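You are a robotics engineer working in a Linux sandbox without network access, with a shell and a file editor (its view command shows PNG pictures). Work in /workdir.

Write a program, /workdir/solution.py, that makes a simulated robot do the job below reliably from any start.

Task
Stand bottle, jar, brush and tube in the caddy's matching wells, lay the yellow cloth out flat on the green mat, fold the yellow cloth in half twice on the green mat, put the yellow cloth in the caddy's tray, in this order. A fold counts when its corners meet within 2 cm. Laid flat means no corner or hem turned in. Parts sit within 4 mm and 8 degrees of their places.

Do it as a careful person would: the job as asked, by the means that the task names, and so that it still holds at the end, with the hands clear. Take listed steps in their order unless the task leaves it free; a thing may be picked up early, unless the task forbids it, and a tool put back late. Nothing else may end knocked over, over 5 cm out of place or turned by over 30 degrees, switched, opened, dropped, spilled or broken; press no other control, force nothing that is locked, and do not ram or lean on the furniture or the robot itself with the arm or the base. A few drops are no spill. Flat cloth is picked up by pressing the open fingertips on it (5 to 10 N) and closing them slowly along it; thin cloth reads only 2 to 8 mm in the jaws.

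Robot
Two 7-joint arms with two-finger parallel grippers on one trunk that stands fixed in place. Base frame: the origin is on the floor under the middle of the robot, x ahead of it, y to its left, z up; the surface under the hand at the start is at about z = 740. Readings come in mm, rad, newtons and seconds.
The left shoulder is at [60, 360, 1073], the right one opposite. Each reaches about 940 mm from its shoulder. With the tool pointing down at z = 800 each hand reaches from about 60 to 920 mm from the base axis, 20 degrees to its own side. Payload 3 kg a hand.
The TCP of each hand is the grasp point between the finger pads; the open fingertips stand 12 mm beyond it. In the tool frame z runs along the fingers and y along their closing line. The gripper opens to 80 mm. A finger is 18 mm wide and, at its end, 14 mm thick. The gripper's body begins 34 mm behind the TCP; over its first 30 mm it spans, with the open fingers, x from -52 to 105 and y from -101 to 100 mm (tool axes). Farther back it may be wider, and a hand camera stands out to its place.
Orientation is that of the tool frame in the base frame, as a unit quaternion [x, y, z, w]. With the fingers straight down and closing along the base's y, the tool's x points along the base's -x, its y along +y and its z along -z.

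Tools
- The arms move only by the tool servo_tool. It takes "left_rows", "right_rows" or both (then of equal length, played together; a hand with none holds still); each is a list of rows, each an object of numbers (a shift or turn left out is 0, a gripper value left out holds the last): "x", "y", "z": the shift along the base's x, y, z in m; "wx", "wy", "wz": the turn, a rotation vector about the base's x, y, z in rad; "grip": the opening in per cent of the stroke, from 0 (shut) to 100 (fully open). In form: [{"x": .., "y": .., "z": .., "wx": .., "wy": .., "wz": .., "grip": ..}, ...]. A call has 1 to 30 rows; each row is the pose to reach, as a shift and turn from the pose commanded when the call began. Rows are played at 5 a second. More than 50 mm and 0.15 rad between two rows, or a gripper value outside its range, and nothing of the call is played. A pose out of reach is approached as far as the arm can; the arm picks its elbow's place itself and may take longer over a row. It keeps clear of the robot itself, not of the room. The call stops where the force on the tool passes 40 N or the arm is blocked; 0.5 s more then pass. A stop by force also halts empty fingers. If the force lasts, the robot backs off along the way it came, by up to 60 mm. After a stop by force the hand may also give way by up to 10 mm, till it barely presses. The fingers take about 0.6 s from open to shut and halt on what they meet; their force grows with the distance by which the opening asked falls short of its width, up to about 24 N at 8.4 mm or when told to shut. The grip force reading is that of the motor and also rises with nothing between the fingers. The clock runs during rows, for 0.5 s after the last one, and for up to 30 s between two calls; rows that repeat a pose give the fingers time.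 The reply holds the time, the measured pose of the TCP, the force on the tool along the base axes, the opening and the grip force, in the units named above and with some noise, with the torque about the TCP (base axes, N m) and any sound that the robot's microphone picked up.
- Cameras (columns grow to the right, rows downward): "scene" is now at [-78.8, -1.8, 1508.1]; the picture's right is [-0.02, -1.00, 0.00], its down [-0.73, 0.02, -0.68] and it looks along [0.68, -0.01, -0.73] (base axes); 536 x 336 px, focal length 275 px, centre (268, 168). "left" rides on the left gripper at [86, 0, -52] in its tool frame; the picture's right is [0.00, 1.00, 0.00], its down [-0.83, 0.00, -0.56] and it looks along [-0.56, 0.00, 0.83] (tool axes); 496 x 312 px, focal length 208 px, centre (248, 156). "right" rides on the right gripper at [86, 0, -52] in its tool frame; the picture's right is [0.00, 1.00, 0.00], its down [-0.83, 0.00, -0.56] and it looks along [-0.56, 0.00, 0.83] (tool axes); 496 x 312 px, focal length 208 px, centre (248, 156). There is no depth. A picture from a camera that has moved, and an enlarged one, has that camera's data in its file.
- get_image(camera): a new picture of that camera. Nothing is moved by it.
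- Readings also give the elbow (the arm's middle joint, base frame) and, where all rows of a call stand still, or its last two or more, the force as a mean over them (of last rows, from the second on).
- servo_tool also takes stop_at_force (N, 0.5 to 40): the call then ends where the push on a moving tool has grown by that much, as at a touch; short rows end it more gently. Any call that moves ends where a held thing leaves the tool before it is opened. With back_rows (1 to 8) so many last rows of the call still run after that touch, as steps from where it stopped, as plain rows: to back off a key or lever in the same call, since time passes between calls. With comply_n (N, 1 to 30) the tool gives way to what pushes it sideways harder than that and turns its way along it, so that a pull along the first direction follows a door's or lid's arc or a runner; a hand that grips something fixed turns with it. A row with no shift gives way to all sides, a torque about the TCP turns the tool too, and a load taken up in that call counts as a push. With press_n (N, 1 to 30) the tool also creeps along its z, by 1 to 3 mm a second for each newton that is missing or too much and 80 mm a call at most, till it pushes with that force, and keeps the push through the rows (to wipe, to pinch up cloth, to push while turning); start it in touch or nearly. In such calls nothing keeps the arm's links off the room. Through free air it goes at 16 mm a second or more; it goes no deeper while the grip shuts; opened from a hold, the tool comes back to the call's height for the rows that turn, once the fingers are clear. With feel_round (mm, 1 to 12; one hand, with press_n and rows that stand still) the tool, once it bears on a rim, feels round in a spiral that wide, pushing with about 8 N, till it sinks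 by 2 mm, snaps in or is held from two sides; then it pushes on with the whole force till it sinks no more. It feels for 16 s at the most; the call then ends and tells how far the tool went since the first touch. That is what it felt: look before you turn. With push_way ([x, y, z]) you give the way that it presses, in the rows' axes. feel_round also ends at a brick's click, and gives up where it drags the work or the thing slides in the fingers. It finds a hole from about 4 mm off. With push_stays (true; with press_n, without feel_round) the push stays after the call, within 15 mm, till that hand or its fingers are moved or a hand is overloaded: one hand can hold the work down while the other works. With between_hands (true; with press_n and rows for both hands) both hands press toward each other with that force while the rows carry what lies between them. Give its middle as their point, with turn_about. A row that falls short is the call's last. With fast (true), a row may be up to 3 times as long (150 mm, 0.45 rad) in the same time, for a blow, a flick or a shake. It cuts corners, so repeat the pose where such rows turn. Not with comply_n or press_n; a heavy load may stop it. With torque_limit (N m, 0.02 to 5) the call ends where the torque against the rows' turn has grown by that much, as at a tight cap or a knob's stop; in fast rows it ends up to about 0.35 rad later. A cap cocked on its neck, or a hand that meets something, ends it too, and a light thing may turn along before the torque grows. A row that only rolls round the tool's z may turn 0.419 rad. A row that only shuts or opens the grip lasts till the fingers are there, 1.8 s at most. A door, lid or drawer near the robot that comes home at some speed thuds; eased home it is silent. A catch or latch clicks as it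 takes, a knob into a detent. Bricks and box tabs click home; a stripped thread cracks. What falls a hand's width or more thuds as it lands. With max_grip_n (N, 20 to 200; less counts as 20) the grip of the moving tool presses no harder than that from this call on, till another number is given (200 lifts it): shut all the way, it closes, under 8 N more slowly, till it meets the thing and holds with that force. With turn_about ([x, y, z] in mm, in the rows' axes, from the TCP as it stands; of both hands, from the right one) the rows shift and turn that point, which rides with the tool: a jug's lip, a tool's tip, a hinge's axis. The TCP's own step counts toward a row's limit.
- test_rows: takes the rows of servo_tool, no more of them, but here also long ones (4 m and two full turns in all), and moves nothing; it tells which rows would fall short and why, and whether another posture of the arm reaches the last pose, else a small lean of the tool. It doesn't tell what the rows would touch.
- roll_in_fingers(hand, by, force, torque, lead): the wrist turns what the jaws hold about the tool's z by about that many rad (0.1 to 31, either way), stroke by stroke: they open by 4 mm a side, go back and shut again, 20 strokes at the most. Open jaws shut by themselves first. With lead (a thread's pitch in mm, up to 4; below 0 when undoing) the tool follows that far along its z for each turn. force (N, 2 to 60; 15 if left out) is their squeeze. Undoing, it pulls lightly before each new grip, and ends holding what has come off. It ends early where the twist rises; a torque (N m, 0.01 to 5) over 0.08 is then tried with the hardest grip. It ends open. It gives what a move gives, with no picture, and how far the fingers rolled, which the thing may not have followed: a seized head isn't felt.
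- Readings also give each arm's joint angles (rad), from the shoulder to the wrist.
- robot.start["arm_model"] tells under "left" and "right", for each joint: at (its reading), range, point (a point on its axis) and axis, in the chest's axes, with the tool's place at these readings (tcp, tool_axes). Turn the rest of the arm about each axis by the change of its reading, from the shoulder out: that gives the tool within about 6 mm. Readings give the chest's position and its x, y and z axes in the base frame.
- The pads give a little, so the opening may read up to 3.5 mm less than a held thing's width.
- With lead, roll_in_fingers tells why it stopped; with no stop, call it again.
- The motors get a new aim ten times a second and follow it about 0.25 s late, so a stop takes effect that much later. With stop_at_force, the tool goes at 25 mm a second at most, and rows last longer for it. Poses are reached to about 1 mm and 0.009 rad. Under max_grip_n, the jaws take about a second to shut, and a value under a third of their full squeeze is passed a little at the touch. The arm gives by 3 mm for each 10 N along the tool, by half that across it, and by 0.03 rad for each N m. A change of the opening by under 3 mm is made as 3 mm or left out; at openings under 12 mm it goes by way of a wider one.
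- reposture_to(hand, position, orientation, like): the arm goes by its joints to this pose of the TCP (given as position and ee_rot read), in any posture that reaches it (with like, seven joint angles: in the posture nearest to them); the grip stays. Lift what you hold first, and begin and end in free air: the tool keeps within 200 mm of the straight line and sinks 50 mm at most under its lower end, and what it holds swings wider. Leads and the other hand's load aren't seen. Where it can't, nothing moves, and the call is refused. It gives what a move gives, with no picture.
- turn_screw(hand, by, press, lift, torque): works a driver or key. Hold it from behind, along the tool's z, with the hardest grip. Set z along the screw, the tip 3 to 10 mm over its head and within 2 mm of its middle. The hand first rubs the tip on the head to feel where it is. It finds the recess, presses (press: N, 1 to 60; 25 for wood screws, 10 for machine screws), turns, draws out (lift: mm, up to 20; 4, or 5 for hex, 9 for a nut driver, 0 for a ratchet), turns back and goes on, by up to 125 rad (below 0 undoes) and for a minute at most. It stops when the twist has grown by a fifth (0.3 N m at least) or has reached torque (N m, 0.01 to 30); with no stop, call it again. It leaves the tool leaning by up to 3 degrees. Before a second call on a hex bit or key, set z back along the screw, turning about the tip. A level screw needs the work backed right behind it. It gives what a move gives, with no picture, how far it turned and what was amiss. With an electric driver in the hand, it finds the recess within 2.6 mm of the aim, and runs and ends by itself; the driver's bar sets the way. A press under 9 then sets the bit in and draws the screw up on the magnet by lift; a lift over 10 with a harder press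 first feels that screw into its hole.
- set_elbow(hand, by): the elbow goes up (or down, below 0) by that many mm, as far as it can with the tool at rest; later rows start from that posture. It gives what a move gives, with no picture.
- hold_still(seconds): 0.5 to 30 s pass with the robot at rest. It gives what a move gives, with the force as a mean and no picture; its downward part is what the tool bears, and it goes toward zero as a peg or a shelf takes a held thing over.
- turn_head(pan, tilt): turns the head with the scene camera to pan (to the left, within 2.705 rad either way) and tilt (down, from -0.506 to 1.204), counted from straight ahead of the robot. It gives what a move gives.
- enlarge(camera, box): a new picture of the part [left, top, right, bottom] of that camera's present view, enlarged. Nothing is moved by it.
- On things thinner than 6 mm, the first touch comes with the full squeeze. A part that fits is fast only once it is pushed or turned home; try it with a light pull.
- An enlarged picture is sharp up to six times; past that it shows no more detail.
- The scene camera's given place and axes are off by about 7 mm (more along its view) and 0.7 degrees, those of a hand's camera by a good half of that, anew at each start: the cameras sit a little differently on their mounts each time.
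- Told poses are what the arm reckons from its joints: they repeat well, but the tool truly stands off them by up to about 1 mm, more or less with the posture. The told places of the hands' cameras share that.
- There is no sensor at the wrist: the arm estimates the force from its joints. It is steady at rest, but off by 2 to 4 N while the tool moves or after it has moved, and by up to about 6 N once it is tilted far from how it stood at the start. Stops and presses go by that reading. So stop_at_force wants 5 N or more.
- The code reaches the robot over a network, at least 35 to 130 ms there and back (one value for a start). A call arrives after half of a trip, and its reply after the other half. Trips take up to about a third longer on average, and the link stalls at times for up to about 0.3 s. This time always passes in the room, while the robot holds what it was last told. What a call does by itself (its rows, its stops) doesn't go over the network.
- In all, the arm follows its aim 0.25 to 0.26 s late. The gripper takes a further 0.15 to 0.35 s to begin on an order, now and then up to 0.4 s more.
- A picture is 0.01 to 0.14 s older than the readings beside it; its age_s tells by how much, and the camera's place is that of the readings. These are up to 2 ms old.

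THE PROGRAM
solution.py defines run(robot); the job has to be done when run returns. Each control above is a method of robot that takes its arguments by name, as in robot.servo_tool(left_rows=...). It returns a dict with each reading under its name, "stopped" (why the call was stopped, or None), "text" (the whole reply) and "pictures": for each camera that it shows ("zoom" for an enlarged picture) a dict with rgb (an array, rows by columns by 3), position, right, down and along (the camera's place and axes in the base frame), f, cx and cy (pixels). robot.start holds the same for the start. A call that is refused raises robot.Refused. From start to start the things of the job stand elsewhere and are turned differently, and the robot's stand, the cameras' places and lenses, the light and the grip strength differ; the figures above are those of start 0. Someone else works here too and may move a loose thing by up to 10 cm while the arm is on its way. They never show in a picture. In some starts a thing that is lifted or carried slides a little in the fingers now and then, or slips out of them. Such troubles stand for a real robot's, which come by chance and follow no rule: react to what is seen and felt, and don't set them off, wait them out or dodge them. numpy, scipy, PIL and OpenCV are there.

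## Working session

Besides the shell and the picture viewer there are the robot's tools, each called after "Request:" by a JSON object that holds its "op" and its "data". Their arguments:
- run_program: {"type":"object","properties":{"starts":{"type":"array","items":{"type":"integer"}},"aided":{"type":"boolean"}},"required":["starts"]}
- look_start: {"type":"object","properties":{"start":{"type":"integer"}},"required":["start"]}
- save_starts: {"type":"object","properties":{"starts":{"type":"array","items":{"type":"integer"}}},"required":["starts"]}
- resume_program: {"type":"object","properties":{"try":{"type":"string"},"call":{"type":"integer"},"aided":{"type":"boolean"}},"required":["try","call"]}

Start 0 reads:
time: 0.0
left_position: [585.0, 352.9, 978.2]
left_ee_rot: [-0.001, 1.0, 0.0, 0.0]
left_wrist_force: [0.0, 0.0, 0.0]
left_torque: [0.0, 0.0, 0.0]
left_gripper_width: 80.0
left_grip_force: 0.0
left_joint angles: [0.014, 0.051, -0.002, 2.264, 0.002, 0.827, 0.014]
left_elbow: [157.9, 359.2, 1383.9]
right_position: [541.5, -181.0, 986.8]
right_ee_rot: [0.0, 1.0, 0.0, 0.0]
right_wrist_force: [0.0, 0.0, 0.0]
right_torque: [0.0, 0.0, 0.0]
right_gripper_width: 80.0
right_grip_force: 0.0
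right_joint angles: [0.271, 0.007, 0.086, 2.293, 0.0, 0.841, 0.356]
right_elbow: [138.9, -331.0, 1388.0]
chest position: [0.1, 0.0, 1072.9]
chest axes: [[1.0, 0.0, 0.0], [0.0, 1.0, 0.0], [0.0, 0.0, 1.0]]
head pan, tilt: [-0.021, 0.822]
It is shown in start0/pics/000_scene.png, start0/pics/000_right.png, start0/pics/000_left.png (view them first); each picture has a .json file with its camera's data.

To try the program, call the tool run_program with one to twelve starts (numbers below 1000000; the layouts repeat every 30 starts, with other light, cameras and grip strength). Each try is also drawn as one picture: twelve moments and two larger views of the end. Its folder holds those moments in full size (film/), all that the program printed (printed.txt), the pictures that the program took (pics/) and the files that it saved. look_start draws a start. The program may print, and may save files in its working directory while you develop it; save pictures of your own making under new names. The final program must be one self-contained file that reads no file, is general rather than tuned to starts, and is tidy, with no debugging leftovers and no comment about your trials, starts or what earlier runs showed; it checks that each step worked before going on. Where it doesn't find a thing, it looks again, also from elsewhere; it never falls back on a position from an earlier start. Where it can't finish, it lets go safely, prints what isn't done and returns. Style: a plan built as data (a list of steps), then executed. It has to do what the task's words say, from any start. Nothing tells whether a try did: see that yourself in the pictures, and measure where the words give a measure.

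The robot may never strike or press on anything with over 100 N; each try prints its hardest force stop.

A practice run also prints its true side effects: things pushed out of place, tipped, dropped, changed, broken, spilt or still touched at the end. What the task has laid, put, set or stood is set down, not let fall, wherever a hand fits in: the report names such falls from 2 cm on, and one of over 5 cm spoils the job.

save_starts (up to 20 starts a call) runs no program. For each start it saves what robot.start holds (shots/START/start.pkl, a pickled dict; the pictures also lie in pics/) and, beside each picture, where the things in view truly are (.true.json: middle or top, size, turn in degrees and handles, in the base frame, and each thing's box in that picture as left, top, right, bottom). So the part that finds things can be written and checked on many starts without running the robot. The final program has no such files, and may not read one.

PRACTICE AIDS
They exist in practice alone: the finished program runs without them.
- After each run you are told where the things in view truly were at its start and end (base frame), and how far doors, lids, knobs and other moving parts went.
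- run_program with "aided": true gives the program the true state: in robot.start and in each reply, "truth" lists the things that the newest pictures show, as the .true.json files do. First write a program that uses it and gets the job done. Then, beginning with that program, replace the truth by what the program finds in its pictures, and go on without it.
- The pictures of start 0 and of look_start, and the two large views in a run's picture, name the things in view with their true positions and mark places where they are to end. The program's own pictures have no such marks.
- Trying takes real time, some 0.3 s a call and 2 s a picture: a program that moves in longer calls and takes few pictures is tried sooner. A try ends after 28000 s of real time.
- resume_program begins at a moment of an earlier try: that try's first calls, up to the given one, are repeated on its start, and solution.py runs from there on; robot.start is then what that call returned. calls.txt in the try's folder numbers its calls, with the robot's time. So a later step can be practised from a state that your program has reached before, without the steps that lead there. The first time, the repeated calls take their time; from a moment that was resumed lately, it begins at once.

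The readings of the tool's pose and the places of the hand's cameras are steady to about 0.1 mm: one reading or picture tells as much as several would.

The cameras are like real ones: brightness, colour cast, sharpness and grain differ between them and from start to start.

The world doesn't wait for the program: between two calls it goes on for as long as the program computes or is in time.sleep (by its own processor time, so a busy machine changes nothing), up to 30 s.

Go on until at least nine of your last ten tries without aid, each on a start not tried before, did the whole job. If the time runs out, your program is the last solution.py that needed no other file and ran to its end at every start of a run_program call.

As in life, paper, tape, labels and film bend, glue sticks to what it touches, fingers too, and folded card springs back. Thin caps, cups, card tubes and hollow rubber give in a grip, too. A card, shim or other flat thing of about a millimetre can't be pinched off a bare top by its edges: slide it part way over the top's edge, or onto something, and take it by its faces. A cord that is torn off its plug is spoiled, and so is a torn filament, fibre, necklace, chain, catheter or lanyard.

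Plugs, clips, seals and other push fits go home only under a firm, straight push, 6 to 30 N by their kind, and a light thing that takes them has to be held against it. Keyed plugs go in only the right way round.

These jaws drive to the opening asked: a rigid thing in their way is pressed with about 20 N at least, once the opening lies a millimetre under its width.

```bash
cd /workdir; ls -laR . | head -60; nproc; free -g; python3 -c "import numpy, scipy, cv2, PIL; print(numpy.__version__, scipy.__version__, cv2.__version__, PIL.__version__)"; python3 --version; pip list 2>/dev/null
```

```text
.:
total 16
drwxr-xr-x  4 agent agent 4096 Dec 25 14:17 .
drwxr-xr-x 22 root  root  4096 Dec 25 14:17 ..
drwxr-xr-x  2 agent agent 4096 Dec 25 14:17 pics
drwxr-xr-x  3 agent agent 4096 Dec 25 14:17 start0

./pics:
total 8
drwxr-xr-x 2 agent agent 4096 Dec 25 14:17 .
drwxr-xr-x 4 agent agent 4096 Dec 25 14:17 ..

./start0:
total 12
drwxr-xr-x 3 agent agent 4096 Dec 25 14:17 .
drwxr-xr-x 4 agent agent 4096 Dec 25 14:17 ..
drwxr-xr-x 2 agent agent 4096 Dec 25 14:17 pics

./start0/pics:
total 764
drwxr-xr-x 2 agent agent   4096 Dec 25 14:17 .
drwxr-xr-x 3 agent agent   4096 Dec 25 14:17 ..
-rw-r--r-- 1 agent agent    192 Jan  1  1970 000_left.json
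-rw-r--r-- 1 agent agent 218180 Jan  1  1970 000_left.png
-rw-r--r-- 1 agent agent    193 Jan  1  1970 000_right.json
-rw-r--r-- 1 agent agent 245810 Jan  1  1970 000_right.png
-rw-r--r-- 1 agent agent    194 Jan  1  1970 000_scene.json
-rw-r--r-- 1 agent agent 287052 Jan  1  1970 000_scene.png
2
               total        used        free      shared  buff/cache   available
Mem:               3           0           3           0           0           3
Swap:              0           0           0
2.3.5 1.16.1 4.12.0 12.3.0
Python 3.13.15
```

View /workdir/start0/pics/000_scene.png

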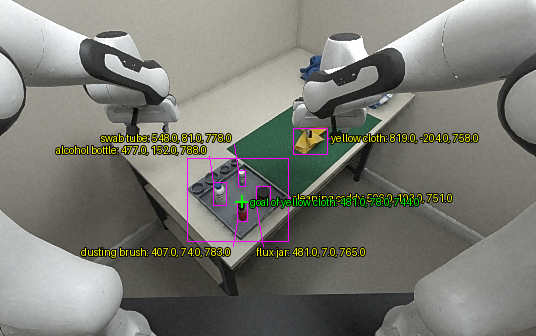

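View /workdir/start0/pics/000_right.png

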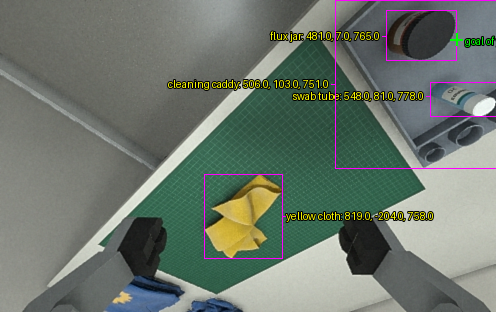

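View /workdir/start0/pics/000_left.png

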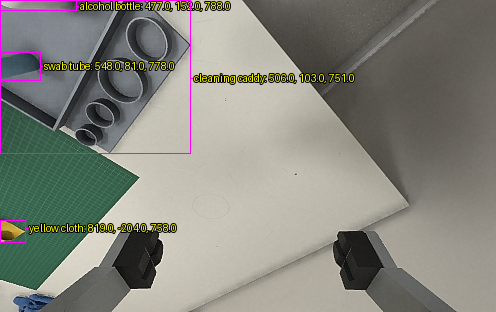

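Request:
{"op": "save_starts", "data": {"starts": [0,1,2,3,4,5,6,7,8,9,10,11,12,13,14,15,16,17,18,19]}}

```text
shots/0: start.pkl, pics/000_scene.true.json, pics/000_right.true.json, pics/000_left.true.json
shots/1: start.pkl, pics/000_scene.true.json, pics/000_right.true.json, pics/000_left.true.json
shots/2: start.pkl, pics/000_scene.true.json, pics/000_right.true.json, pics/000_left.true.json
shots/3: start.pkl, pics/000_scene.true.json, pics/000_right.true.json, pics/000_left.true.json
shots/4: start.pkl, pics/000_scene.true.json, pics/000_right.true.json, pics/000_left.true.json
shots/5: start.pkl, pics/000_scene.true.json, pics/000_right.true.json, pics/000_left.true.json
shots/6: start.pkl, pics/000_scene.true.json, pics/000_right.true.json, pics/000_left.true.json
shots/7: start.pkl, pics/000_scene.true.json, pics/000_right.true.json, pics/000_left.true.json
shots/8: start.pkl, pics/000_scene.true.json, pics/000_right.true.json, pics/000_left.true.json
shots/9: start.pkl, pics/000_scene.true.json, pics/000_right.true.json, pics/000_left.true.json
shots/10: start.pkl, pics/000_scene.true.json, pics/000_right.true.json, pics/000_left.true.json
shots/11: start.pkl, pics/000_scene.true.json, pics/000_right.true.json, pics/000_left.true.json
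shots/12: start.pkl, pics/000_scene.true.json, pics/000_right.true.json, pics/000_left.true.json
shots/13: start.pkl, pics/000_scene.true.json, pics/000_right.true.json, pics/000_left.true.json
shots/14: start.pkl, pics/000_scene.true.json, pics/000_right.true.json, pics/000_left.true.json
shots/15: start.pkl, pics/000_scene.true.json, pics/000_right.true.json, pics/000_left.true.json
shots/16: start.pkl, pics/000_scene.true.json, pics/000_right.true.json, pics/000_left.true.json
shots/17: start.pkl, pics/000_scene.true.json, pics/000_right.true.json, pics/000_left.true.json
shots/18: start.pkl, pics/000_scene.true.json, pics/000_right.true.json, pics/000_left.true.json
shots/19: start.pkl, pics/000_scene.true.json, pics/000_right.true.json, pics/000_left.true.json
```

```bash
cd /workdir; cat start0/pics/*.json; ls -R shots | head -40
```

```text
{"position": [499.3, 352.2, 1030.8], "right": [-0.0025, 1.0, 0.001], "down": [0.8265, 0.0014, 0.5631], "along": [0.5631, 0.0021, -0.8265], "f": 208.2, "cx": 248.0, "cy": 156.0, "age_s": 0.113}{"position": [455.3, -181.8, 1038.0], "right": [-0.0014, 1.0, 0.0025], "down": [0.827, -0.0002, 0.5622], "along": [0.5622, 0.0029, -0.827], "f": 208.2, "cx": 248.0, "cy": 156.0, "age_s": 0.108}{"position": [-78.8, -1.8, 1508.1], "right": [-0.021, -0.9998, 0.0], "down": [-0.7322, 0.0154, -0.6809], "along": [0.6808, -0.0143, -0.7324], "f": 274.8, "cx": 268.0, "cy": 168.0, "age_s": 0.12}shots:
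0
1
10
11
12
13
14
15
16
17
18
19
2
3
4
5
6
7
8
9

shots/0:
pics
start.pkl

shots/0/pics:
000_left.json
000_left.png
000_left.true.json
000_right.json
000_right.png
000_right.true.json
000_scene.json
000_scene.png
000_scene.true.json

shots/1:
pics
start.pkl
```

Request:
{"op": "save_starts", "data": {"starts": [20,21,22,23,24,25,26,27,28,29]}}

```text
shots/20: start.pkl, pics/000_scene.true.json, pics/000_right.true.json, pics/000_left.true.json
shots/21: start.pkl, pics/000_scene.true.json, pics/000_right.true.json, pics/000_left.true.json
shots/22: start.pkl, pics/000_scene.true.json, pics/000_right.true.json, pics/000_left.true.json
shots/23: start.pkl, pics/000_scene.true.json, pics/000_right.true.json, pics/000_left.true.json
shots/24: start.pkl, pics/000_scene.true.json, pics/000_right.true.json, pics/000_left.true.json
shots/25: start.pkl, pics/000_scene.true.json, pics/000_right.true.json, pics/000_left.true.json
shots/26: start.pkl, pics/000_scene.true.json, pics/000_right.true.json, pics/000_left.true.json
shots/27: start.pkl, pics/000_scene.true.json, pics/000_right.true.json, pics/000_left.true.json
shots/28: start.pkl, pics/000_scene.true.json, pics/000_right.true.json, pics/000_left.true.json
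shots/29: start.pkl, pics/000_scene.true.json, pics/000_right.true.json, pics/000_left.true.json
```

```bash
cd /workdir; cat shots/0/pics/000_scene.true.json; echo; python3 -c "
import pickle
d=pickle.load(open('shots/0/start.pkl','rb'))
for k,v in d.items():
    if k=='pictures':
        for c,p in v.items(): print(c,{a:(b if a!='rgb' else b.shape) for a,b in p.items()})
    else: print(k,repr(v))
"
```

```text
{"time_s": 0.0, "things": [{"name": "alcohol bottle", "centre": [477.0, 152.0, 788.0], "size": [36.0, 36.0, 88.0], "yaw": -45.0, "tilt": 0, "foot_top_z": [744.0, 832.0], "box": [213, 182, 226, 205]}, {"name": "flux jar", "centre": [481.0, 7.0, 765.0], "size": [44.0, 44.0, 43.0], "yaw": -45.0, "tilt": 0, "foot_top_z": [744.0, 787.0], "box": [256, 186, 270, 204]}, {"name": "dusting brush", "centre": [407.0, 74.0, 783.0], "size": [28.0, 28.0, 78.0], "yaw": -45.0, "tilt": 0, "foot_top_z": [744.0, 822.0], "box": [237, 201, 247, 221]}, {"name": "swab tube", "centre": [548.0, 81.0, 778.0], "size": [22.0, 22.0, 69.0], "yaw": -45.0, "tilt": 0, "foot_top_z": [744.0, 813.0], "box": [238, 170, 245, 186]}, {"name": "yellow cloth", "centre": [819.0, -204.0, 758.0], "corners": [[729.0, -204.0, 776.0], [882.0, -253.0, 758.0], [892.0, -138.0, 741.0], [734.0, -119.0, 747.0]], "top_z": 795.0, "own_corners": [[892.0, -138.0, 741.0], [866.0, -225.0, 741.0], [788.0, -258.0, 744.0], [729.0, -131.0, 741.0]], "lies_open": 0.21, "box": [293, 128, 327, 154]}, {"name": "caddy's tray", "top": [481.0, 78.0, 744.0], "size": [210.0, 210.0], "yaw": -45.0}, {"name": "cleaning caddy", "centre": [506.0, 103.0, 751.0], "size": [220.0, 290.0, 22.0], "yaw": -45.0, "tilt": 0, "foot_top_z": [740.0, 762.0], "box": [187, 158, 288, 241]}]}
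stopped None
text 'time: 0.0\nleft_position: [585.0, 352.9, 978.2]\nleft_ee_rot: [-0.001, 1.0, 0.0, 0.0]\nleft_wrist_force: [0.0, 0.0, 0.0]\nleft_torque: [0.0, 0.0, 0.0]\nleft_gripper_width: 80.0\nleft_grip_force: 0.0\nleft_joint angles: [0.014, 0.051, -0.002, 2.264, 0.002, 0.827, 0.014]\nleft_elbow: [157.9, 359.2, 1383.9]\nright_position: [541.5, -181.0, 986.8]\nright_ee_rot: [0.0, 1.0, 0.0, 0.0]\nright_wrist_force: [0.0, 0.0, 0.0]\nright_torque: [0.0, 0.0, 0.0]\nright_gripper_width: 80.0\nright_grip_force: 0.0\nright_joint angles: [0.271, 0.007, 0.086, 2.293, 0.0, 0.841, 0.356]\nright_elbow: [138.9, -331.0, 1388.0]\nchest position: [0.1, 0.0, 1072.9]\nchest axes: [[1.0, 0.0, 0.0], [0.0, 1.0, 0.0], [0.0, 0.0, 1.0]]\nhead pan, tilt: [-0.021, 0.822]'
time 0.0
left_position [585.0, 352.9, 978.2]
left_ee_rot [-0.001, 1.0, 0.0, 0.0]
left_wrist_force [0.0, 0.0, 0.0]
left_torque [0.0, 0.0, 0.0]
left_gripper_width 80.0
left_grip_force 0.0
left_joint angles [0.014, 0.051, -0.002, 2.264, 0.002, 0.827, 0.014]
left_elbow [157.9, 359.2, 1383.9]
right_position [541.5, -181.0, 986.8]
right_ee_rot [0.0, 1.0, 0.0, 0.0]
right_wrist_force [0.0, 0.0, 0.0]
right_torque [0.0, 0.0, 0.0]
right_gripper_width 80.0
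right_grip_force 0.0
right_joint angles [0.271, 0.007, 0.086, 2.293, 0.0, 0.841, 0.356]
right_elbow [138.9, -331.0, 1388.0]
chest position [0.1, 0.0, 1072.9]
chest axes [[1.0, 0.0, 0.0], [0.0, 1.0, 0.0], [0.0, 0.0, 1.0]]
head pan, tilt [-0.021, 0.822]
scene {'position': array([ -78.8,   -1.8, 1508.1]), 'right': array([-0.021 , -0.9998,  0.    ]), 'down': array([-0.7322,  0.0154, -0.6809]), 'along': array([ 0.6808, -0.0143, -0.7324]), 'f': 274.8, 'cx': 268.0, 'cy': 168.0, 'age_s': 0.12, 'rgb': (336, 536, 3)}
right {'position': array([ 455.3, -181.8, 1038. ]), 'right': array([-0.0014,  1.    ,  0.0025]), 'down': array([ 8.270e-01, -2.000e-04,  5.622e-01]), 'along': array([ 0.5622,  0.0029, -0.827 ]), 'f': 208.2, 'cx': 248.0, 'cy': 156.0, 'age_s': 0.108, 'rgb': (312, 496, 3)}
left {'position': array([ 499.3,  352.2, 1030.8]), 'right': array([-0.0025,  1.    ,  0.001 ]), 'down': array([0.8265, 0.0014, 0.5631]), 'along': array([ 0.5631,  0.0021, -0.8265]), 'f': 208.2, 'cx': 248.0, 'cy': 156.0, 'age_s': 0.113, 'rgb': (312, 496, 3)}
arm_model {'left': {'at': [0.01484, 0.05061, -0.00122, 2.26334, 0.00122, 0.82694, 0.01431], 'range': [[-2.86234, 2.86234], [-1.72788, 1.72788], [-2.86234, 2.86234], [0.10472, 3.03687], [-2.86234, 2.86234], [-0.57596, 3.12414], [-3.64774, 2.07694]], 'point': [[60.0, 360.0, 0.0], [60.0, 360.0, 0.0], [76.0, 359.8, 315.6], [158.4, 358.7, 311.4], [496.9, 354.1, 112.4], [496.9, 354.1, 112.4], [585.0, 352.9, 5.4]], 'axis': [[0.0, 0.0, -1.0], [0.0148, 0.9999, 0.0], [-0.0506, 0.0007, -0.9987], [0.0135, 0.9999, 0.0001], [-0.7363, 0.0099, 0.6766], [0.0127, 0.9999, -0.0008], [-0.0007, 0.0008, 1.0]], 'slides': [False, False, False, False, False, False, False], 'tcp': [585.0, 352.8, -94.6], 'tool_axes': [[-1.0, -0.0017, -0.0006], [-0.0017, 1.0, -0.0008], [0.0007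, -0.0008, -1.0]]}, 'right': {'at': [0.27, 0.00681, 0.08587, 2.29406, -0.00017, 0.84073, 0.35552], 'range': [[-2.86234, 2.86234], [-1.72788, 1.72788], [-2.86234, 2.86234], [0.10472, 3.03687], [-2.86234, 2.86234], [-0.57596, 3.12414], [-3.64774, 2.07694]], 'point': [[60.0, -360.0, 0.0], [60.0, -360.0, 0.0], [62.1, -359.4, 316.0], [139.4, -330.7, 315.4], [459.1, -211.7, 120.8], [459.1, -211.7, 120.8], [541.6, -181.0, 13.8]], 'axis': [[0.0, 0.0, 1.0], [-0.2668, 0.9638, 0.0], [0.0066, 0.0018, 1.0], [-0.3485, 0.9373, 0.0006], [0.6982, 0.26, -0.667], [-0.3486, 0.9373, 0.0005], [-0.0003, 0.0004, -1.0]], 'slides': [False, False, False, False, False, False, False], 'tcp': [541.6, -180.9, -86.2], 'tool_axes': [[-1.0, -0.0005, 0.0003], [-0.0005, 1.0, 0.0004], [-0.0003, 0.0004, -1.0]]}}
```

```bash
cd /workdir; mkdir -p tmp; cat > tmp/ov.py <<'E'
import pickle,json,numpy as np,cv2
for s in range(30):
    t={}
    for c in ['scene','left','right']:
        for th in json.load(open(f'shots/{s}/pics/000_{c}.true.json'))['things']: t[th['name']]=th
    d=pickle.load(open(f'shots/{s}/start.pkl','rb'))
    print(s,d['left_position'],d['right_position'],d['head pan, tilt'],d['chest position'])
    for n,th in t.items():
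        print('   ',n,{k:v for k,v in th.items() if k not in('name','box','corners','tilt')})
for k in range(3):
    ims=[pickle.load(open(f'shots/{s}/start.pkl','rb'))['pictures']['scene']['rgb'] for s in range(k*10,k*10+10)]
    ims+= [ims[0]*0]*2
    cv2.imwrite(f'tmp/ov{k}.png',np.vstack([np.hstack(ims[i*3:i*3+3]) for i in range(4)])[:,:,::-1])
E
python3 tmp/ov.py > tmp/ov.txt; head -50 tmp/ov.txt; grep -E "^[0-9]" tmp/ov.txt
```

```text
0 [585.0, 352.9, 978.2] [541.5, -181.0, 986.8] [-0.021, 0.822] [0.1, 0.0, 1072.9]
    alcohol bottle {'centre': [477.0, 152.0, 788.0], 'size': [36.0, 36.0, 88.0], 'yaw': -45.0, 'foot_top_z': [744.0, 832.0]}
    flux jar {'centre': [481.0, 7.0, 765.0], 'size': [44.0, 44.0, 43.0], 'yaw': -45.0, 'foot_top_z': [744.0, 787.0]}
    dusting brush {'centre': [407.0, 74.0, 783.0], 'size': [28.0, 28.0, 78.0], 'yaw': -45.0, 'foot_top_z': [744.0, 822.0]}
    swab tube {'centre': [548.0, 81.0, 778.0], 'size': [22.0, 22.0, 69.0], 'yaw': -45.0, 'foot_top_z': [744.0, 813.0]}
    yellow cloth {'centre': [819.0, -204.0, 758.0], 'top_z': 795.0, 'own_corners': [[892.0, -138.0, 741.0], [866.0, -225.0, 741.0], [788.0, -258.0, 744.0], [729.0, -131.0, 741.0]], 'lies_open': 0.21}
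    caddy's tray {'top': [481.0, 78.0, 744.0], 'size': [210.0, 210.0], 'yaw': -45.0}
    cleaning caddy {'centre': [506.0, 103.0, 751.0], 'size': [220.0, 290.0, 22.0], 'yaw': -45.0, 'foot_top_z': [740.0, 762.0]}
1 [481.4, 411.8, 1045.0] [480.4, -71.6, 977.4] [0.147, 0.848] [0.1, -0.1, 1072.8]
    alcohol bottle {'centre': [477.0, 223.0, 788.0], 'size': [36.0, 36.0, 88.0], 'yaw': -45.0, 'foot_top_z': [744.0, 832.0]}
    flux jar {'centre': [481.0, 78.0, 765.0], 'size': [44.0, 44.0, 43.0], 'yaw': -45.0, 'foot_top_z': [744.0, 787.0]}
    dusting brush {'centre': [407.0, 145.0, 783.0], 'size': [28.0, 28.0, 78.0], 'yaw': -45.0, 'foot_top_z': [744.0, 822.0]}
    swab tube {'centre': [548.0, 152.0, 778.0], 'size': [22.0, 22.0, 69.0], 'yaw': -45.0, 'foot_top_z': [744.0, 813.0]}
    yellow cloth {'centre': [819.0, -133.0, 758.0], 'top_z': 795.0, 'own_corners': [[892.0, -68.0, 741.0], [866.0, -154.0, 741.0], [788.0, -187.0, 744.0], [729.0, -60.0, 741.0]], 'lies_open': 0.21}
    green mat {'top': [827.0, -120.0, 740.0], 'size': [620.0, 370.0], 'yaw': -45.0}
    caddy's tray {'top': [481.0, 148.0, 744.0], 'size': [210.0, 210.0], 'yaw': -45.0}
    cleaning caddy {'centre': [506.0, 173.0, 751.0], 'size': [220.0, 290.0, 22.0], 'yaw': -45.0, 'foot_top_z': [740.0, 762.0]}
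2 [598.9, 338.4, 1065.6] [504.8, -145.1, 1025.6] [-0.031, 0.827] [-0.1, 0.1, 1073.1]
    alcohol bottle {'centre': [477.0, 152.0, 788.0], 'size': [36.0, 36.0, 88.0], 'yaw': -45.0, 'foot_top_z': [744.0, 832.0]}
    flux jar {'centre': [481.0, 7.0, 765.0], 'size': [44.0, 44.0, 43.0], 'yaw': -45.0, 'foot_top_z': [744.0, 787.0]}
    dusting brush {'centre': [407.0, 74.0, 783.0], 'size': [28.0, 28.0, 78.0], 'yaw': -45.0, 'foot_top_z': [744.0, 822.0]}
    swab tube {'centre': [548.0, 81.0, 778.0], 'size': [22.0, 22.0, 69.0], 'yaw': -45.0, 'foot_top_z': [744.0, 813.0]}
    yellow cloth {'centre': [819.0, -204.0, 758.0], 'top_z': 795.0, 'own_corners': [[892.0, -138.0, 741.0], [866.0, -225.0, 741.0], [788.0, -258.0, 744.0], [729.0, -131.0, 741.0]], 'lies_open': 0.21}
    green mat {'top': [827.0, -191.0, 740.0], 'size': [620.0, 370.0], 'yaw': -45.0}
    caddy's tray {'top': [481.0, 78.0, 744.0], 'size': [210.0, 210.0], 'yaw': -45.0}
    cleaning caddy {'centre': [506.0, 103.0, 751.0], 'size': [220.0, 290.0, 22.0], 'yaw': -45.0, 'foot_top_z': [740.0, 762.0]}
3 [446.6, 369.8, 985.5] [641.7, -112.3, 1062.6] [0.086, 0.869] [-0.0, -0.1, 1073.0]
    alcohol bottle {'centre': [442.0, 187.0, 788.0], 'size': [36.0, 36.0, 88.0], 'yaw': -45.0, 'foot_top_z': [744.0, 832.0]}
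    flux jar {'centre': [445.0, 42.0, 765.0], 'size': [44.0, 44.0, 43.0], 'yaw': -45.0, 'foot_top_z': [744.0, 787.0]}
    dusting brush {'centre': [371.0, 110.0, 783.0], 'size': [28.0, 28.0, 78.0], 'yaw': -45.0, 'foot_top_z': [744.0, 822.0]}
    swab tube {'centre': [513.0, 117.0, 778.0], 'size': [22.0, 22.0, 69.0], 'yaw': -45.0, 'foot_top_z': [744.0, 813.0]}
    yellow cloth {'centre': [784.0, -168.0, 758.0], 'top_z': 795.0, 'own_corners': [[857.0, -103.0, 741.0], [831.0, -190.0, 741.0], [752.0, -223.0, 744.0], [694.0, -95.0, 741.0]], 'lies_open': 0.21}
    green mat {'top': [792.0, -156.0, 740.0], 'size': [620.0, 370.0], 'yaw': -45.0}
    caddy's tray {'top': [445.0, 113.0, 744.0], 'size': [210.0, 210.0], 'yaw': -45.0}
    cleaning caddy {'centre': [470.0, 138.0, 751.0], 'size': [220.0, 290.0, 22.0], 'yaw': -45.0, 'foot_top_z': [740.0, 762.0]}
4 [490.5, 294.4, 1006.5] [493.2, -141.7, 1076.9] [0.084, 0.855] [-0.0, 0.1, 1073.2]
    alcohol bottle {'centre': [477.0, 152.0, 788.0], 'size': [36.0, 36.0, 88.0], 'yaw': -45.0, 'foot_top_z': [744.0, 832.0]}
    flux jar {'centre': [481.0, 7.0, 765.0], 'size': [44.0, 44.0, 43.0], 'yaw': -45.0, 'foot_top_z': [744.0, 787.0]}
    dusting brush {'centre': [407.0, 74.0, 783.0], 'size': [28.0, 28.0, 78.0], 'yaw': -45.0, 'foot_top_z': [744.0, 822.0]}
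    swab tube {'centre': [548.0, 81.0, 778.0], 'size': [22.0, 22.0, 69.0], 'yaw': -45.0, 'foot_top_z': [744.0, 813.0]}
    yellow cloth {'centre': [819.0, -204.0, 758.0], 'top_z': 795.0, 'own_corners': [[892.0, -138.0, 741.0], [866.0, -225.0, 741.0], [788.0, -258.0, 744.0], [729.0, -131.0, 741.0]], 'lies_open': 0.21}
    green mat {'top': [827.0, -191.0, 740.0], 'size': [620.0, 370.0], 'yaw': -45.0}
    caddy's tray {'top': [481.0, 78.0, 744.0], 'size': [210.0, 210.0], 'yaw': -45.0}
    cleaning caddy {'centre': [506.0, 103.0, 751.0], 'size': [220.0, 290.0, 22.0], 'yaw': -45.0, 'foot_top_z': [740.0, 762.0]}
5 [586.3, 349.4, 1040.2] [509.8, -110.2, 1019.4] [0.042, 0.843] [0.0, 0.0, 1072.9]
    alcohol bottle {'centre': [477.0, 152.0, 788.0], 'size': [36.0, 36.0, 88.0], 'yaw': -45.0, 'foot_top_z': [744.0, 832.0]}
    flux jar {'centre': [481.0, 7.0, 765.0], 'size': [44.0, 44.0, 43.0], 'yaw': -45.0, 'foot_top_z': [744.0, 787.0]}
    dusting brush {'centre': [407.0, 74.0, 783.0], 'size': [28.0, 28.0, 78.0], 'yaw': -45.0, 'foot_top_z': [744.0, 822.0]}
    swab tube {'centre': [548.0, 81.0, 778.0], 'size': [22.0, 22.0, 69.0], 'yaw': -45.0, 'foot_top_z': [744.0, 813.0]}
    yellow cloth {'centre': [819.0, -204.0, 758.0], 'top_z': 795.0, 'own_corners': [[892.0, -138.0, 741.0], [866.0, -225.0, 741.0], [788.0, -258.0, 744.0], [729.0, -131.0, 741.0]], 'lies_open': 0.21}
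0 [585.0, 352.9, 978.2] [541.5, -181.0, 986.8] [-0.021, 0.822] [0.1, 0.0, 1072.9]
1 [481.4, 411.8, 1045.0] [480.4, -71.6, 977.4] [0.147, 0.848] [0.1, -0.1, 1072.8]
2 [598.9, 338.4, 1065.6] [504.8, -145.1, 1025.6] [-0.031, 0.827] [-0.1, 0.1, 1073.1]
3 [446.6, 369.8, 985.5] [641.7, -112.3, 1062.6] [0.086, 0.869] [-0.0, -0.1, 1073.0]
4 [490.5, 294.4, 1006.5] [493.2, -141.7, 1076.9] [0.084, 0.855] [-0.0, 0.1, 1073.2]
5 [586.3, 349.4, 1040.2] [509.8, -110.2, 1019.4] [0.042, 0.843] [0.0, 0.0, 1072.9]
6 [480.7, 376.1, 1026.0] [512.9, -110.4, 1057.8] [0.066, 0.86] [0.0, -0.0, 1073.0]
7 [480.0, 356.9, 1032.9] [677.7, -139.2, 1055.4] [0.106, 0.829] [0.1, -0.2, 1073.2]
8 [535.5, 429.5, 1051.9] [619.5, -26.9, 1040.4] [0.058, 0.864] [-0.1, 0.0, 1073.2]
9 [604.3, 323.3, 1044.1] [526.1, -94.4, 1074.9] [0.023, 0.836] [0.0, -0.2, 1073.0]
10 [500.8, 327.9, 984.5] [527.6, -94.9, 991.1] [0.012, 0.822] [-0.1, -0.0, 1072.9]
11 [557.1, 351.9, 982.6] [609.7, -158.1, 1038.7] [0.045, 0.84] [-0.1, 0.0, 1072.9]
12 [441.1, 320.3, 1015.2] [584.1, -129.0, 997.0] [0.056, 0.843] [0.0, 0.0, 1073.1]
13 [517.9, 369.7, 993.3] [541.6, -124.2, 1080.9] [0.075, 0.867] [0.1, 0.1, 1072.9]
14 [476.4, 287.7, 993.5] [527.8, -159.1, 1003.3] [0.079, 0.846] [0.0, 0.0, 1073.0]
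15 [552.0, 344.5, 977.7] [686.1, -130.4, 1073.4] [0.054, 0.86] [-0.1, 0.1, 1072.9]
16 [514.3, 330.8, 980.6] [520.0, -174.9, 1078.5] [0.019, 0.822] [0.1, -0.2, 1072.9]
17 [405.3, 385.8, 988.7] [529.7, -102.9, 1036.9] [0.105, 0.873] [0.2, 0.0, 1073.0]
18 [403.0, 373.0, 1002.2] [548.2, -100.4, 1047.8] [0.028, 0.885] [0.1, -0.0, 1073.0]
19 [424.9, 347.3, 1074.9] [551.9, -132.4, 1078.6] [0.084, 0.869] [-0.0, 0.1, 1072.9]
20 [570.3, 311.1, 1069.3] [532.6, -173.4, 1023.9] [0.002, 0.829] [-0.1, -0.0, 1073.1]
21 [526.7, 315.1, 982.2] [495.4, -180.3, 995.1] [-0.003, 0.826] [0.1, -0.0, 1072.9]
22 [454.4, 286.9, 1023.4] [527.4, -157.9, 1028.0] [0.037, 0.838] [-0.0, -0.1, 1073.1]
23 [580.3, 281.9, 1049.3] [618.5, -170.2, 1027.1] [-0.042, 0.827] [0.1, 0.0, 1073.0]
24 [464.9, 459.1, 1073.5] [483.5, -41.2, 1003.9] [0.126, 0.901] [0.3, -0.0, 1072.9]
25 [564.3, 280.7, 1031.9] [517.6, -97.2, 1058.0] [-0.033, 0.827] [0.0, 0.0, 1072.9]
26 [560.1, 354.2, 1043.9] [534.1, -155.6, 1067.3] [0.084, 0.845] [-0.2, -0.0, 1073.1]
27 [552.9, 361.3, 1013.4] [530.0, -69.4, 982.7] [0.038, 0.827] [-0.0, -0.1, 1073.0]
28 [482.7, 271.2, 976.4] [668.6, -136.5, 1027.4] [-0.014, 0.831] [0.0, 0.0, 1073.0]
29 [552.5, 318.1, 1010.6] [652.2, -183.5, 1023.6] [0.122, 0.874] [0.0, 0.0, 1073.0]
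```

View /workdir/tmp/ov0.png

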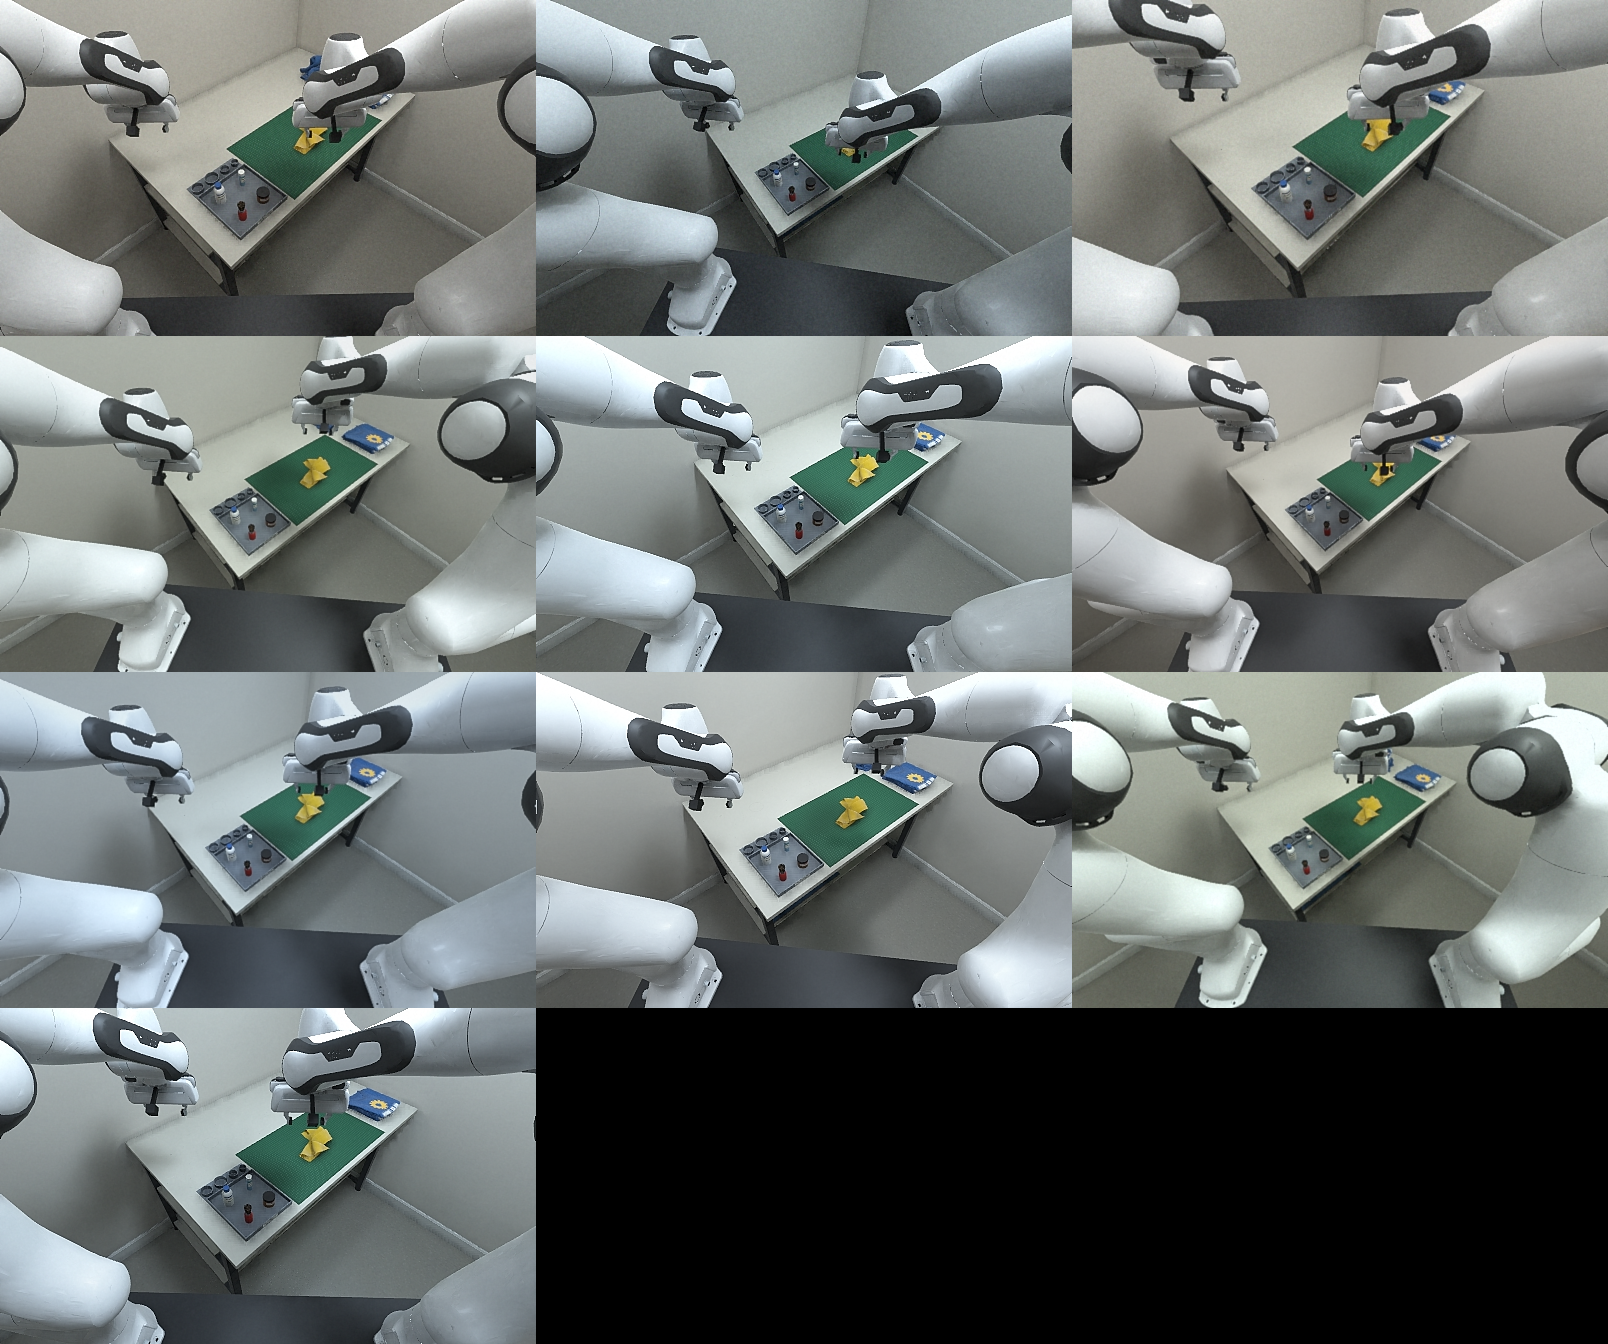

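```bash
cd /workdir; for n in "alcohol" "flux" "dusting" "swab" "yellow" "green" "cleaning"; do grep "$n" tmp/ov.txt | sort | uniq -c; done; python3 - <<'E'
import pickle
for s in range(30):
    d=pickle.load(open(f'/workdir/shots/{s}/start.pkl','rb'))
    print(s,[(c,p['f'],p['rgb'].shape[:2]) for c,p in d['pictures'].items()], d['pictures']['scene']['position'])
E
```

```text
      3     alcohol bottle {'centre': [407.0, 223.0, 788.0], 'size': [36.0, 36.0, 88.0], 'yaw': -45.0, 'foot_top_z': [744.0, 832.0]}
      6     alcohol bottle {'centre': [442.0, 187.0, 788.0], 'size': [36.0, 36.0, 88.0], 'yaw': -45.0, 'foot_top_z': [744.0, 832.0]}
      1     alcohol bottle {'centre': [442.0, 258.0, 788.0], 'size': [36.0, 36.0, 88.0], 'yaw': -45.0, 'foot_top_z': [744.0, 832.0]}
     17     alcohol bottle {'centre': [477.0, 152.0, 788.0], 'size': [36.0, 36.0, 88.0], 'yaw': -45.0, 'foot_top_z': [744.0, 832.0]}
      3     alcohol bottle {'centre': [477.0, 223.0, 788.0], 'size': [36.0, 36.0, 88.0], 'yaw': -45.0, 'foot_top_z': [744.0, 832.0]}
      3     flux jar {'centre': [410.0, 78.0, 765.0], 'size': [44.0, 44.0, 43.0], 'yaw': -45.0, 'foot_top_z': [744.0, 787.0]}
      1     flux jar {'centre': [445.0, 113.0, 765.0], 'size': [44.0, 44.0, 43.0], 'yaw': -45.0, 'foot_top_z': [744.0, 787.0]}
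      6     flux jar {'centre': [445.0, 42.0, 765.0], 'size': [44.0, 44.0, 43.0], 'yaw': -45.0, 'foot_top_z': [744.0, 787.0]}
     17     flux jar {'centre': [481.0, 7.0, 765.0], 'size': [44.0, 44.0, 43.0], 'yaw': -45.0, 'foot_top_z': [744.0, 787.0]}
      3     flux jar {'centre': [481.0, 78.0, 765.0], 'size': [44.0, 44.0, 43.0], 'yaw': -45.0, 'foot_top_z': [744.0, 787.0]}
      3     dusting brush {'centre': [336.0, 145.0, 783.0], 'size': [28.0, 28.0, 78.0], 'yaw': -45.0, 'foot_top_z': [744.0, 822.0]}
      6     dusting brush {'centre': [371.0, 110.0, 783.0], 'size': [28.0, 28.0, 78.0], 'yaw': -45.0, 'foot_top_z': [744.0, 822.0]}
      1     dusting brush {'centre': [371.0, 180.0, 783.0], 'size': [28.0, 28.0, 78.0], 'yaw': -45.0, 'foot_top_z': [744.0, 822.0]}
      3     dusting brush {'centre': [407.0, 145.0, 783.0], 'size': [28.0, 28.0, 78.0], 'yaw': -45.0, 'foot_top_z': [744.0, 822.0]}
     17     dusting brush {'centre': [407.0, 74.0, 783.0], 'size': [28.0, 28.0, 78.0], 'yaw': -45.0, 'foot_top_z': [744.0, 822.0]}
      3     swab tube {'centre': [477.0, 152.0, 778.0], 'size': [22.0, 22.0, 69.0], 'yaw': -45.0, 'foot_top_z': [744.0, 813.0]}
      6     swab tube {'centre': [513.0, 117.0, 778.0], 'size': [22.0, 22.0, 69.0], 'yaw': -45.0, 'foot_top_z': [744.0, 813.0]}
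      1     swab tube {'centre': [513.0, 187.0, 778.0], 'size': [22.0, 22.0, 69.0], 'yaw': -45.0, 'foot_top_z': [744.0, 813.0]}
      3     swab tube {'centre': [548.0, 152.0, 778.0], 'size': [22.0, 22.0, 69.0], 'yaw': -45.0, 'foot_top_z': [744.0, 813.0]}
     17     swab tube {'centre': [548.0, 81.0, 778.0], 'size': [22.0, 22.0, 69.0], 'yaw': -45.0, 'foot_top_z': [744.0, 813.0]}
      3     yellow cloth {'centre': [749.0, -133.0, 758.0], 'top_z': 795.0, 'own_corners': [[822.0, -68.0, 741.0], [795.0, -154.0, 741.0], [717.0, -187.0, 744.0], [659.0, -60.0, 741.0]], 'lies_open': 0.21}
      6     yellow cloth {'centre': [784.0, -168.0, 758.0], 'top_z': 795.0, 'own_corners': [[857.0, -103.0, 741.0], [831.0, -190.0, 741.0], [752.0, -223.0, 744.0], [694.0, -95.0, 741.0]], 'lies_open': 0.21}
      1     yellow cloth {'centre': [784.0, -98.0, 758.0], 'top_z': 795.0, 'own_corners': [[857.0, -32.0, 741.0], [831.0, -119.0, 741.0], [752.0, -152.0, 744.0], [694.0, -24.0, 741.0]], 'lies_open': 0.21}
      3     yellow cloth {'centre': [819.0, -133.0, 758.0], 'top_z': 795.0, 'own_corners': [[892.0, -68.0, 741.0], [866.0, -154.0, 741.0], [788.0, -187.0, 744.0], [729.0, -60.0, 741.0]], 'lies_open': 0.21}
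     17     yellow cloth {'centre': [819.0, -204.0, 758.0], 'top_z': 795.0, 'own_corners': [[892.0, -138.0, 741.0], [866.0, -225.0, 741.0], [788.0, -258.0, 744.0], [729.0, -131.0, 741.0]], 'lies_open': 0.21}
      3     green mat {'top': [757.0, -120.0, 740.0], 'size': [620.0, 370.0], 'yaw': -45.0}
      6     green mat {'top': [792.0, -156.0, 740.0], 'size': [620.0, 370.0], 'yaw': -45.0}
      1     green mat {'top': [792.0, -85.0, 740.0], 'size': [620.0, 370.0], 'yaw': -45.0}
      3     green mat {'top': [827.0, -120.0, 740.0], 'size': [620.0, 370.0], 'yaw': -45.0}
     15     green mat {'top': [827.0, -191.0, 740.0], 'size': [620.0, 370.0], 'yaw': -45.0}
      3     cleaning caddy {'centre': [435.0, 173.0, 751.0], 'size': [220.0, 290.0, 22.0], 'yaw': -45.0, 'foot_top_z': [740.0, 762.0]}
      6     cleaning caddy {'centre': [470.0, 138.0, 751.0], 'size': [220.0, 290.0, 22.0], 'yaw': -45.0, 'foot_top_z': [740.0, 762.0]}
      1     cleaning caddy {'centre': [470.0, 209.0, 751.0], 'size': [220.0, 290.0, 22.0], 'yaw': -45.0, 'foot_top_z': [740.0, 762.0]}
     17     cleaning caddy {'centre': [506.0, 103.0, 751.0], 'size': [220.0, 290.0, 22.0], 'yaw': -45.0, 'foot_top_z': [740.0, 762.0]}
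      3     cleaning caddy {'centre': [506.0, 173.0, 751.0], 'size': [220.0, 290.0, 22.0], 'yaw': -45.0, 'foot_top_z': [740.0, 762.0]}
0 [('scene', 274.8, (336, 536)), ('right', 208.2, (312, 496)), ('left', 208.2, (312, 496))] [ -78.8   -1.8 1508.1]
1 [('scene', 212.2, (336, 536)), ('right', 208.2, (312, 496)), ('left', 208.2, (312, 496))] [ -81.2   12.2 1505.9]
2 [('scene', 277.8, (336, 536)), ('right', 208.2, (312, 496)), ('left', 208.2, (312, 496))] [ -79.2   -2.7 1507.6]
3 [('scene', 219.8, (336, 536)), ('right', 208.2, (312, 496)), ('left', 208.2, (312, 496))] [ -81.8    7.1 1504.1]
4 [('scene', 232.6, (336, 536)), ('right', 208.2, (312, 496)), ('left', 208.2, (312, 496))] [ -81.     7.  1505.4]
5 [('scene', 213.7, (336, 536)), ('right', 208.2, (312, 496)), ('left', 208.2, (312, 496))] [ -80.1    3.6 1506.3]
6 [('scene', 217.9, (336, 536)), ('right', 208.2, (312, 496)), ('left', 208.2, (312, 496))] [ -81.2    5.5 1504.9]
7 [('scene', 236.5, (336, 536)), ('right', 208.2, (312, 496)), ('left', 208.2, (312, 496))] [ -79.7    9.  1507.5]
8 [('scene', 204.4, (336, 536)), ('right', 208.2, (312, 496)), ('left', 208.2, (312, 496))] [ -81.4    4.8 1504.5]
9 [('scene', 257.5, (336, 536)), ('right', 208.2, (312, 496)), ('left', 208.2, (312, 496))] [ -79.7    1.9 1506.8]
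10 [('scene', 259.7, (336, 536)), ('right', 208.2, (312, 496)), ('left', 208.2, (312, 496))] [-7.8900e+01  1.0000e+00  1.5081e+03]
11 [('scene', 245.5, (336, 536)), ('right', 208.2, (312, 496)), ('left', 208.2, (312, 496))] [ -79.9    3.8 1506.6]
12 [('scene', 277.1, (336, 536)), ('right', 208.2, (312, 496)), ('left', 208.2, (312, 496))] [ -80.2    4.6 1506.3]
13 [('scene', 214.9, (336, 536)), ('right', 208.2, (312, 496)), ('left', 208.2, (312, 496))] [ -80.4    6.3 1502.8]
14 [('scene', 228.6, (336, 536)), ('right', 208.2, (312, 496)), ('left', 208.2, (312, 496))] [ -80.5    6.5 1506.1]
15 [('scene', 271.5, (336, 536)), ('right', 208.2, (312, 496)), ('left', 208.2, (312, 496))] [ -81.2    4.5 1504.8]
16 [('scene', 248.8, (336, 536)), ('right', 208.2, (312, 496)), ('left', 208.2, (312, 496))] [ -78.8    1.6 1508.1]
17 [('scene', 206.6, (336, 536)), ('right', 208.2, (312, 496)), ('left', 208.2, (312, 496))] [ -82.2    8.6 1503.8]
18 [('scene', 270.1, (336, 536)), ('right', 208.2, (312, 496)), ('left', 208.2, (312, 496))] [ -82.4    2.3 1502.9]
19 [('scene', 273.0, (336, 536)), ('right', 208.2, (312, 496)), ('left', 208.2, (312, 496))] [ -81.8    6.9 1504. ]
20 [('scene', 261.7, (336, 536)), ('right', 208.2, (312, 496)), ('left', 208.2, (312, 496))] [-7.9300e+01  1.0000e-01  1.5076e+03]
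21 [('scene', 277.3, (336, 536)), ('right', 208.2, (312, 496)), ('left', 208.2, (312, 496))] [-7.9100e+01 -3.0000e-01  1.5078e+03]
22 [('scene', 204.3, (336, 536)), ('right', 208.2, (312, 496)), ('left', 208.2, (312, 496))] [ -79.8    3.  1506.8]
23 [('scene', 226.3, (336, 536)), ('right', 208.2, (312, 496)), ('left', 208.2, (312, 496))] [ -79.2   -3.5 1507.7]
24 [('scene', 235.2, (336, 536)), ('right', 208.2, (312, 496)), ('left', 208.2, (312, 496))] [ -84.    10.1 1501.6]
25 [('scene', 257.9, (336, 536)), ('right', 208.2, (312, 496)), ('left', 208.2, (312, 496))] [ -79.2   -2.7 1507.7]
26 [('scene', 207.9, (336, 536)), ('right', 208.2, (312, 496)), ('left', 208.2, (312, 496))] [ -80.5    7.  1506.2]
27 [('scene', 206.0, (336, 536)), ('right', 208.2, (312, 496)), ('left', 208.2, (312, 496))] [ -79.2    3.2 1507.6]
28 [('scene', 207.0, (336, 536)), ('right', 208.2, (312, 496)), ('left', 208.2, (312, 496))] [-7.9400e+01 -1.1000e+00  1.5074e+03]
29 [('scene', 220.7, (336, 536)), ('right', 208.2, (312, 496)), ('left', 208.2, (312, 496))] [ -82.5   10.  1503.7]
```

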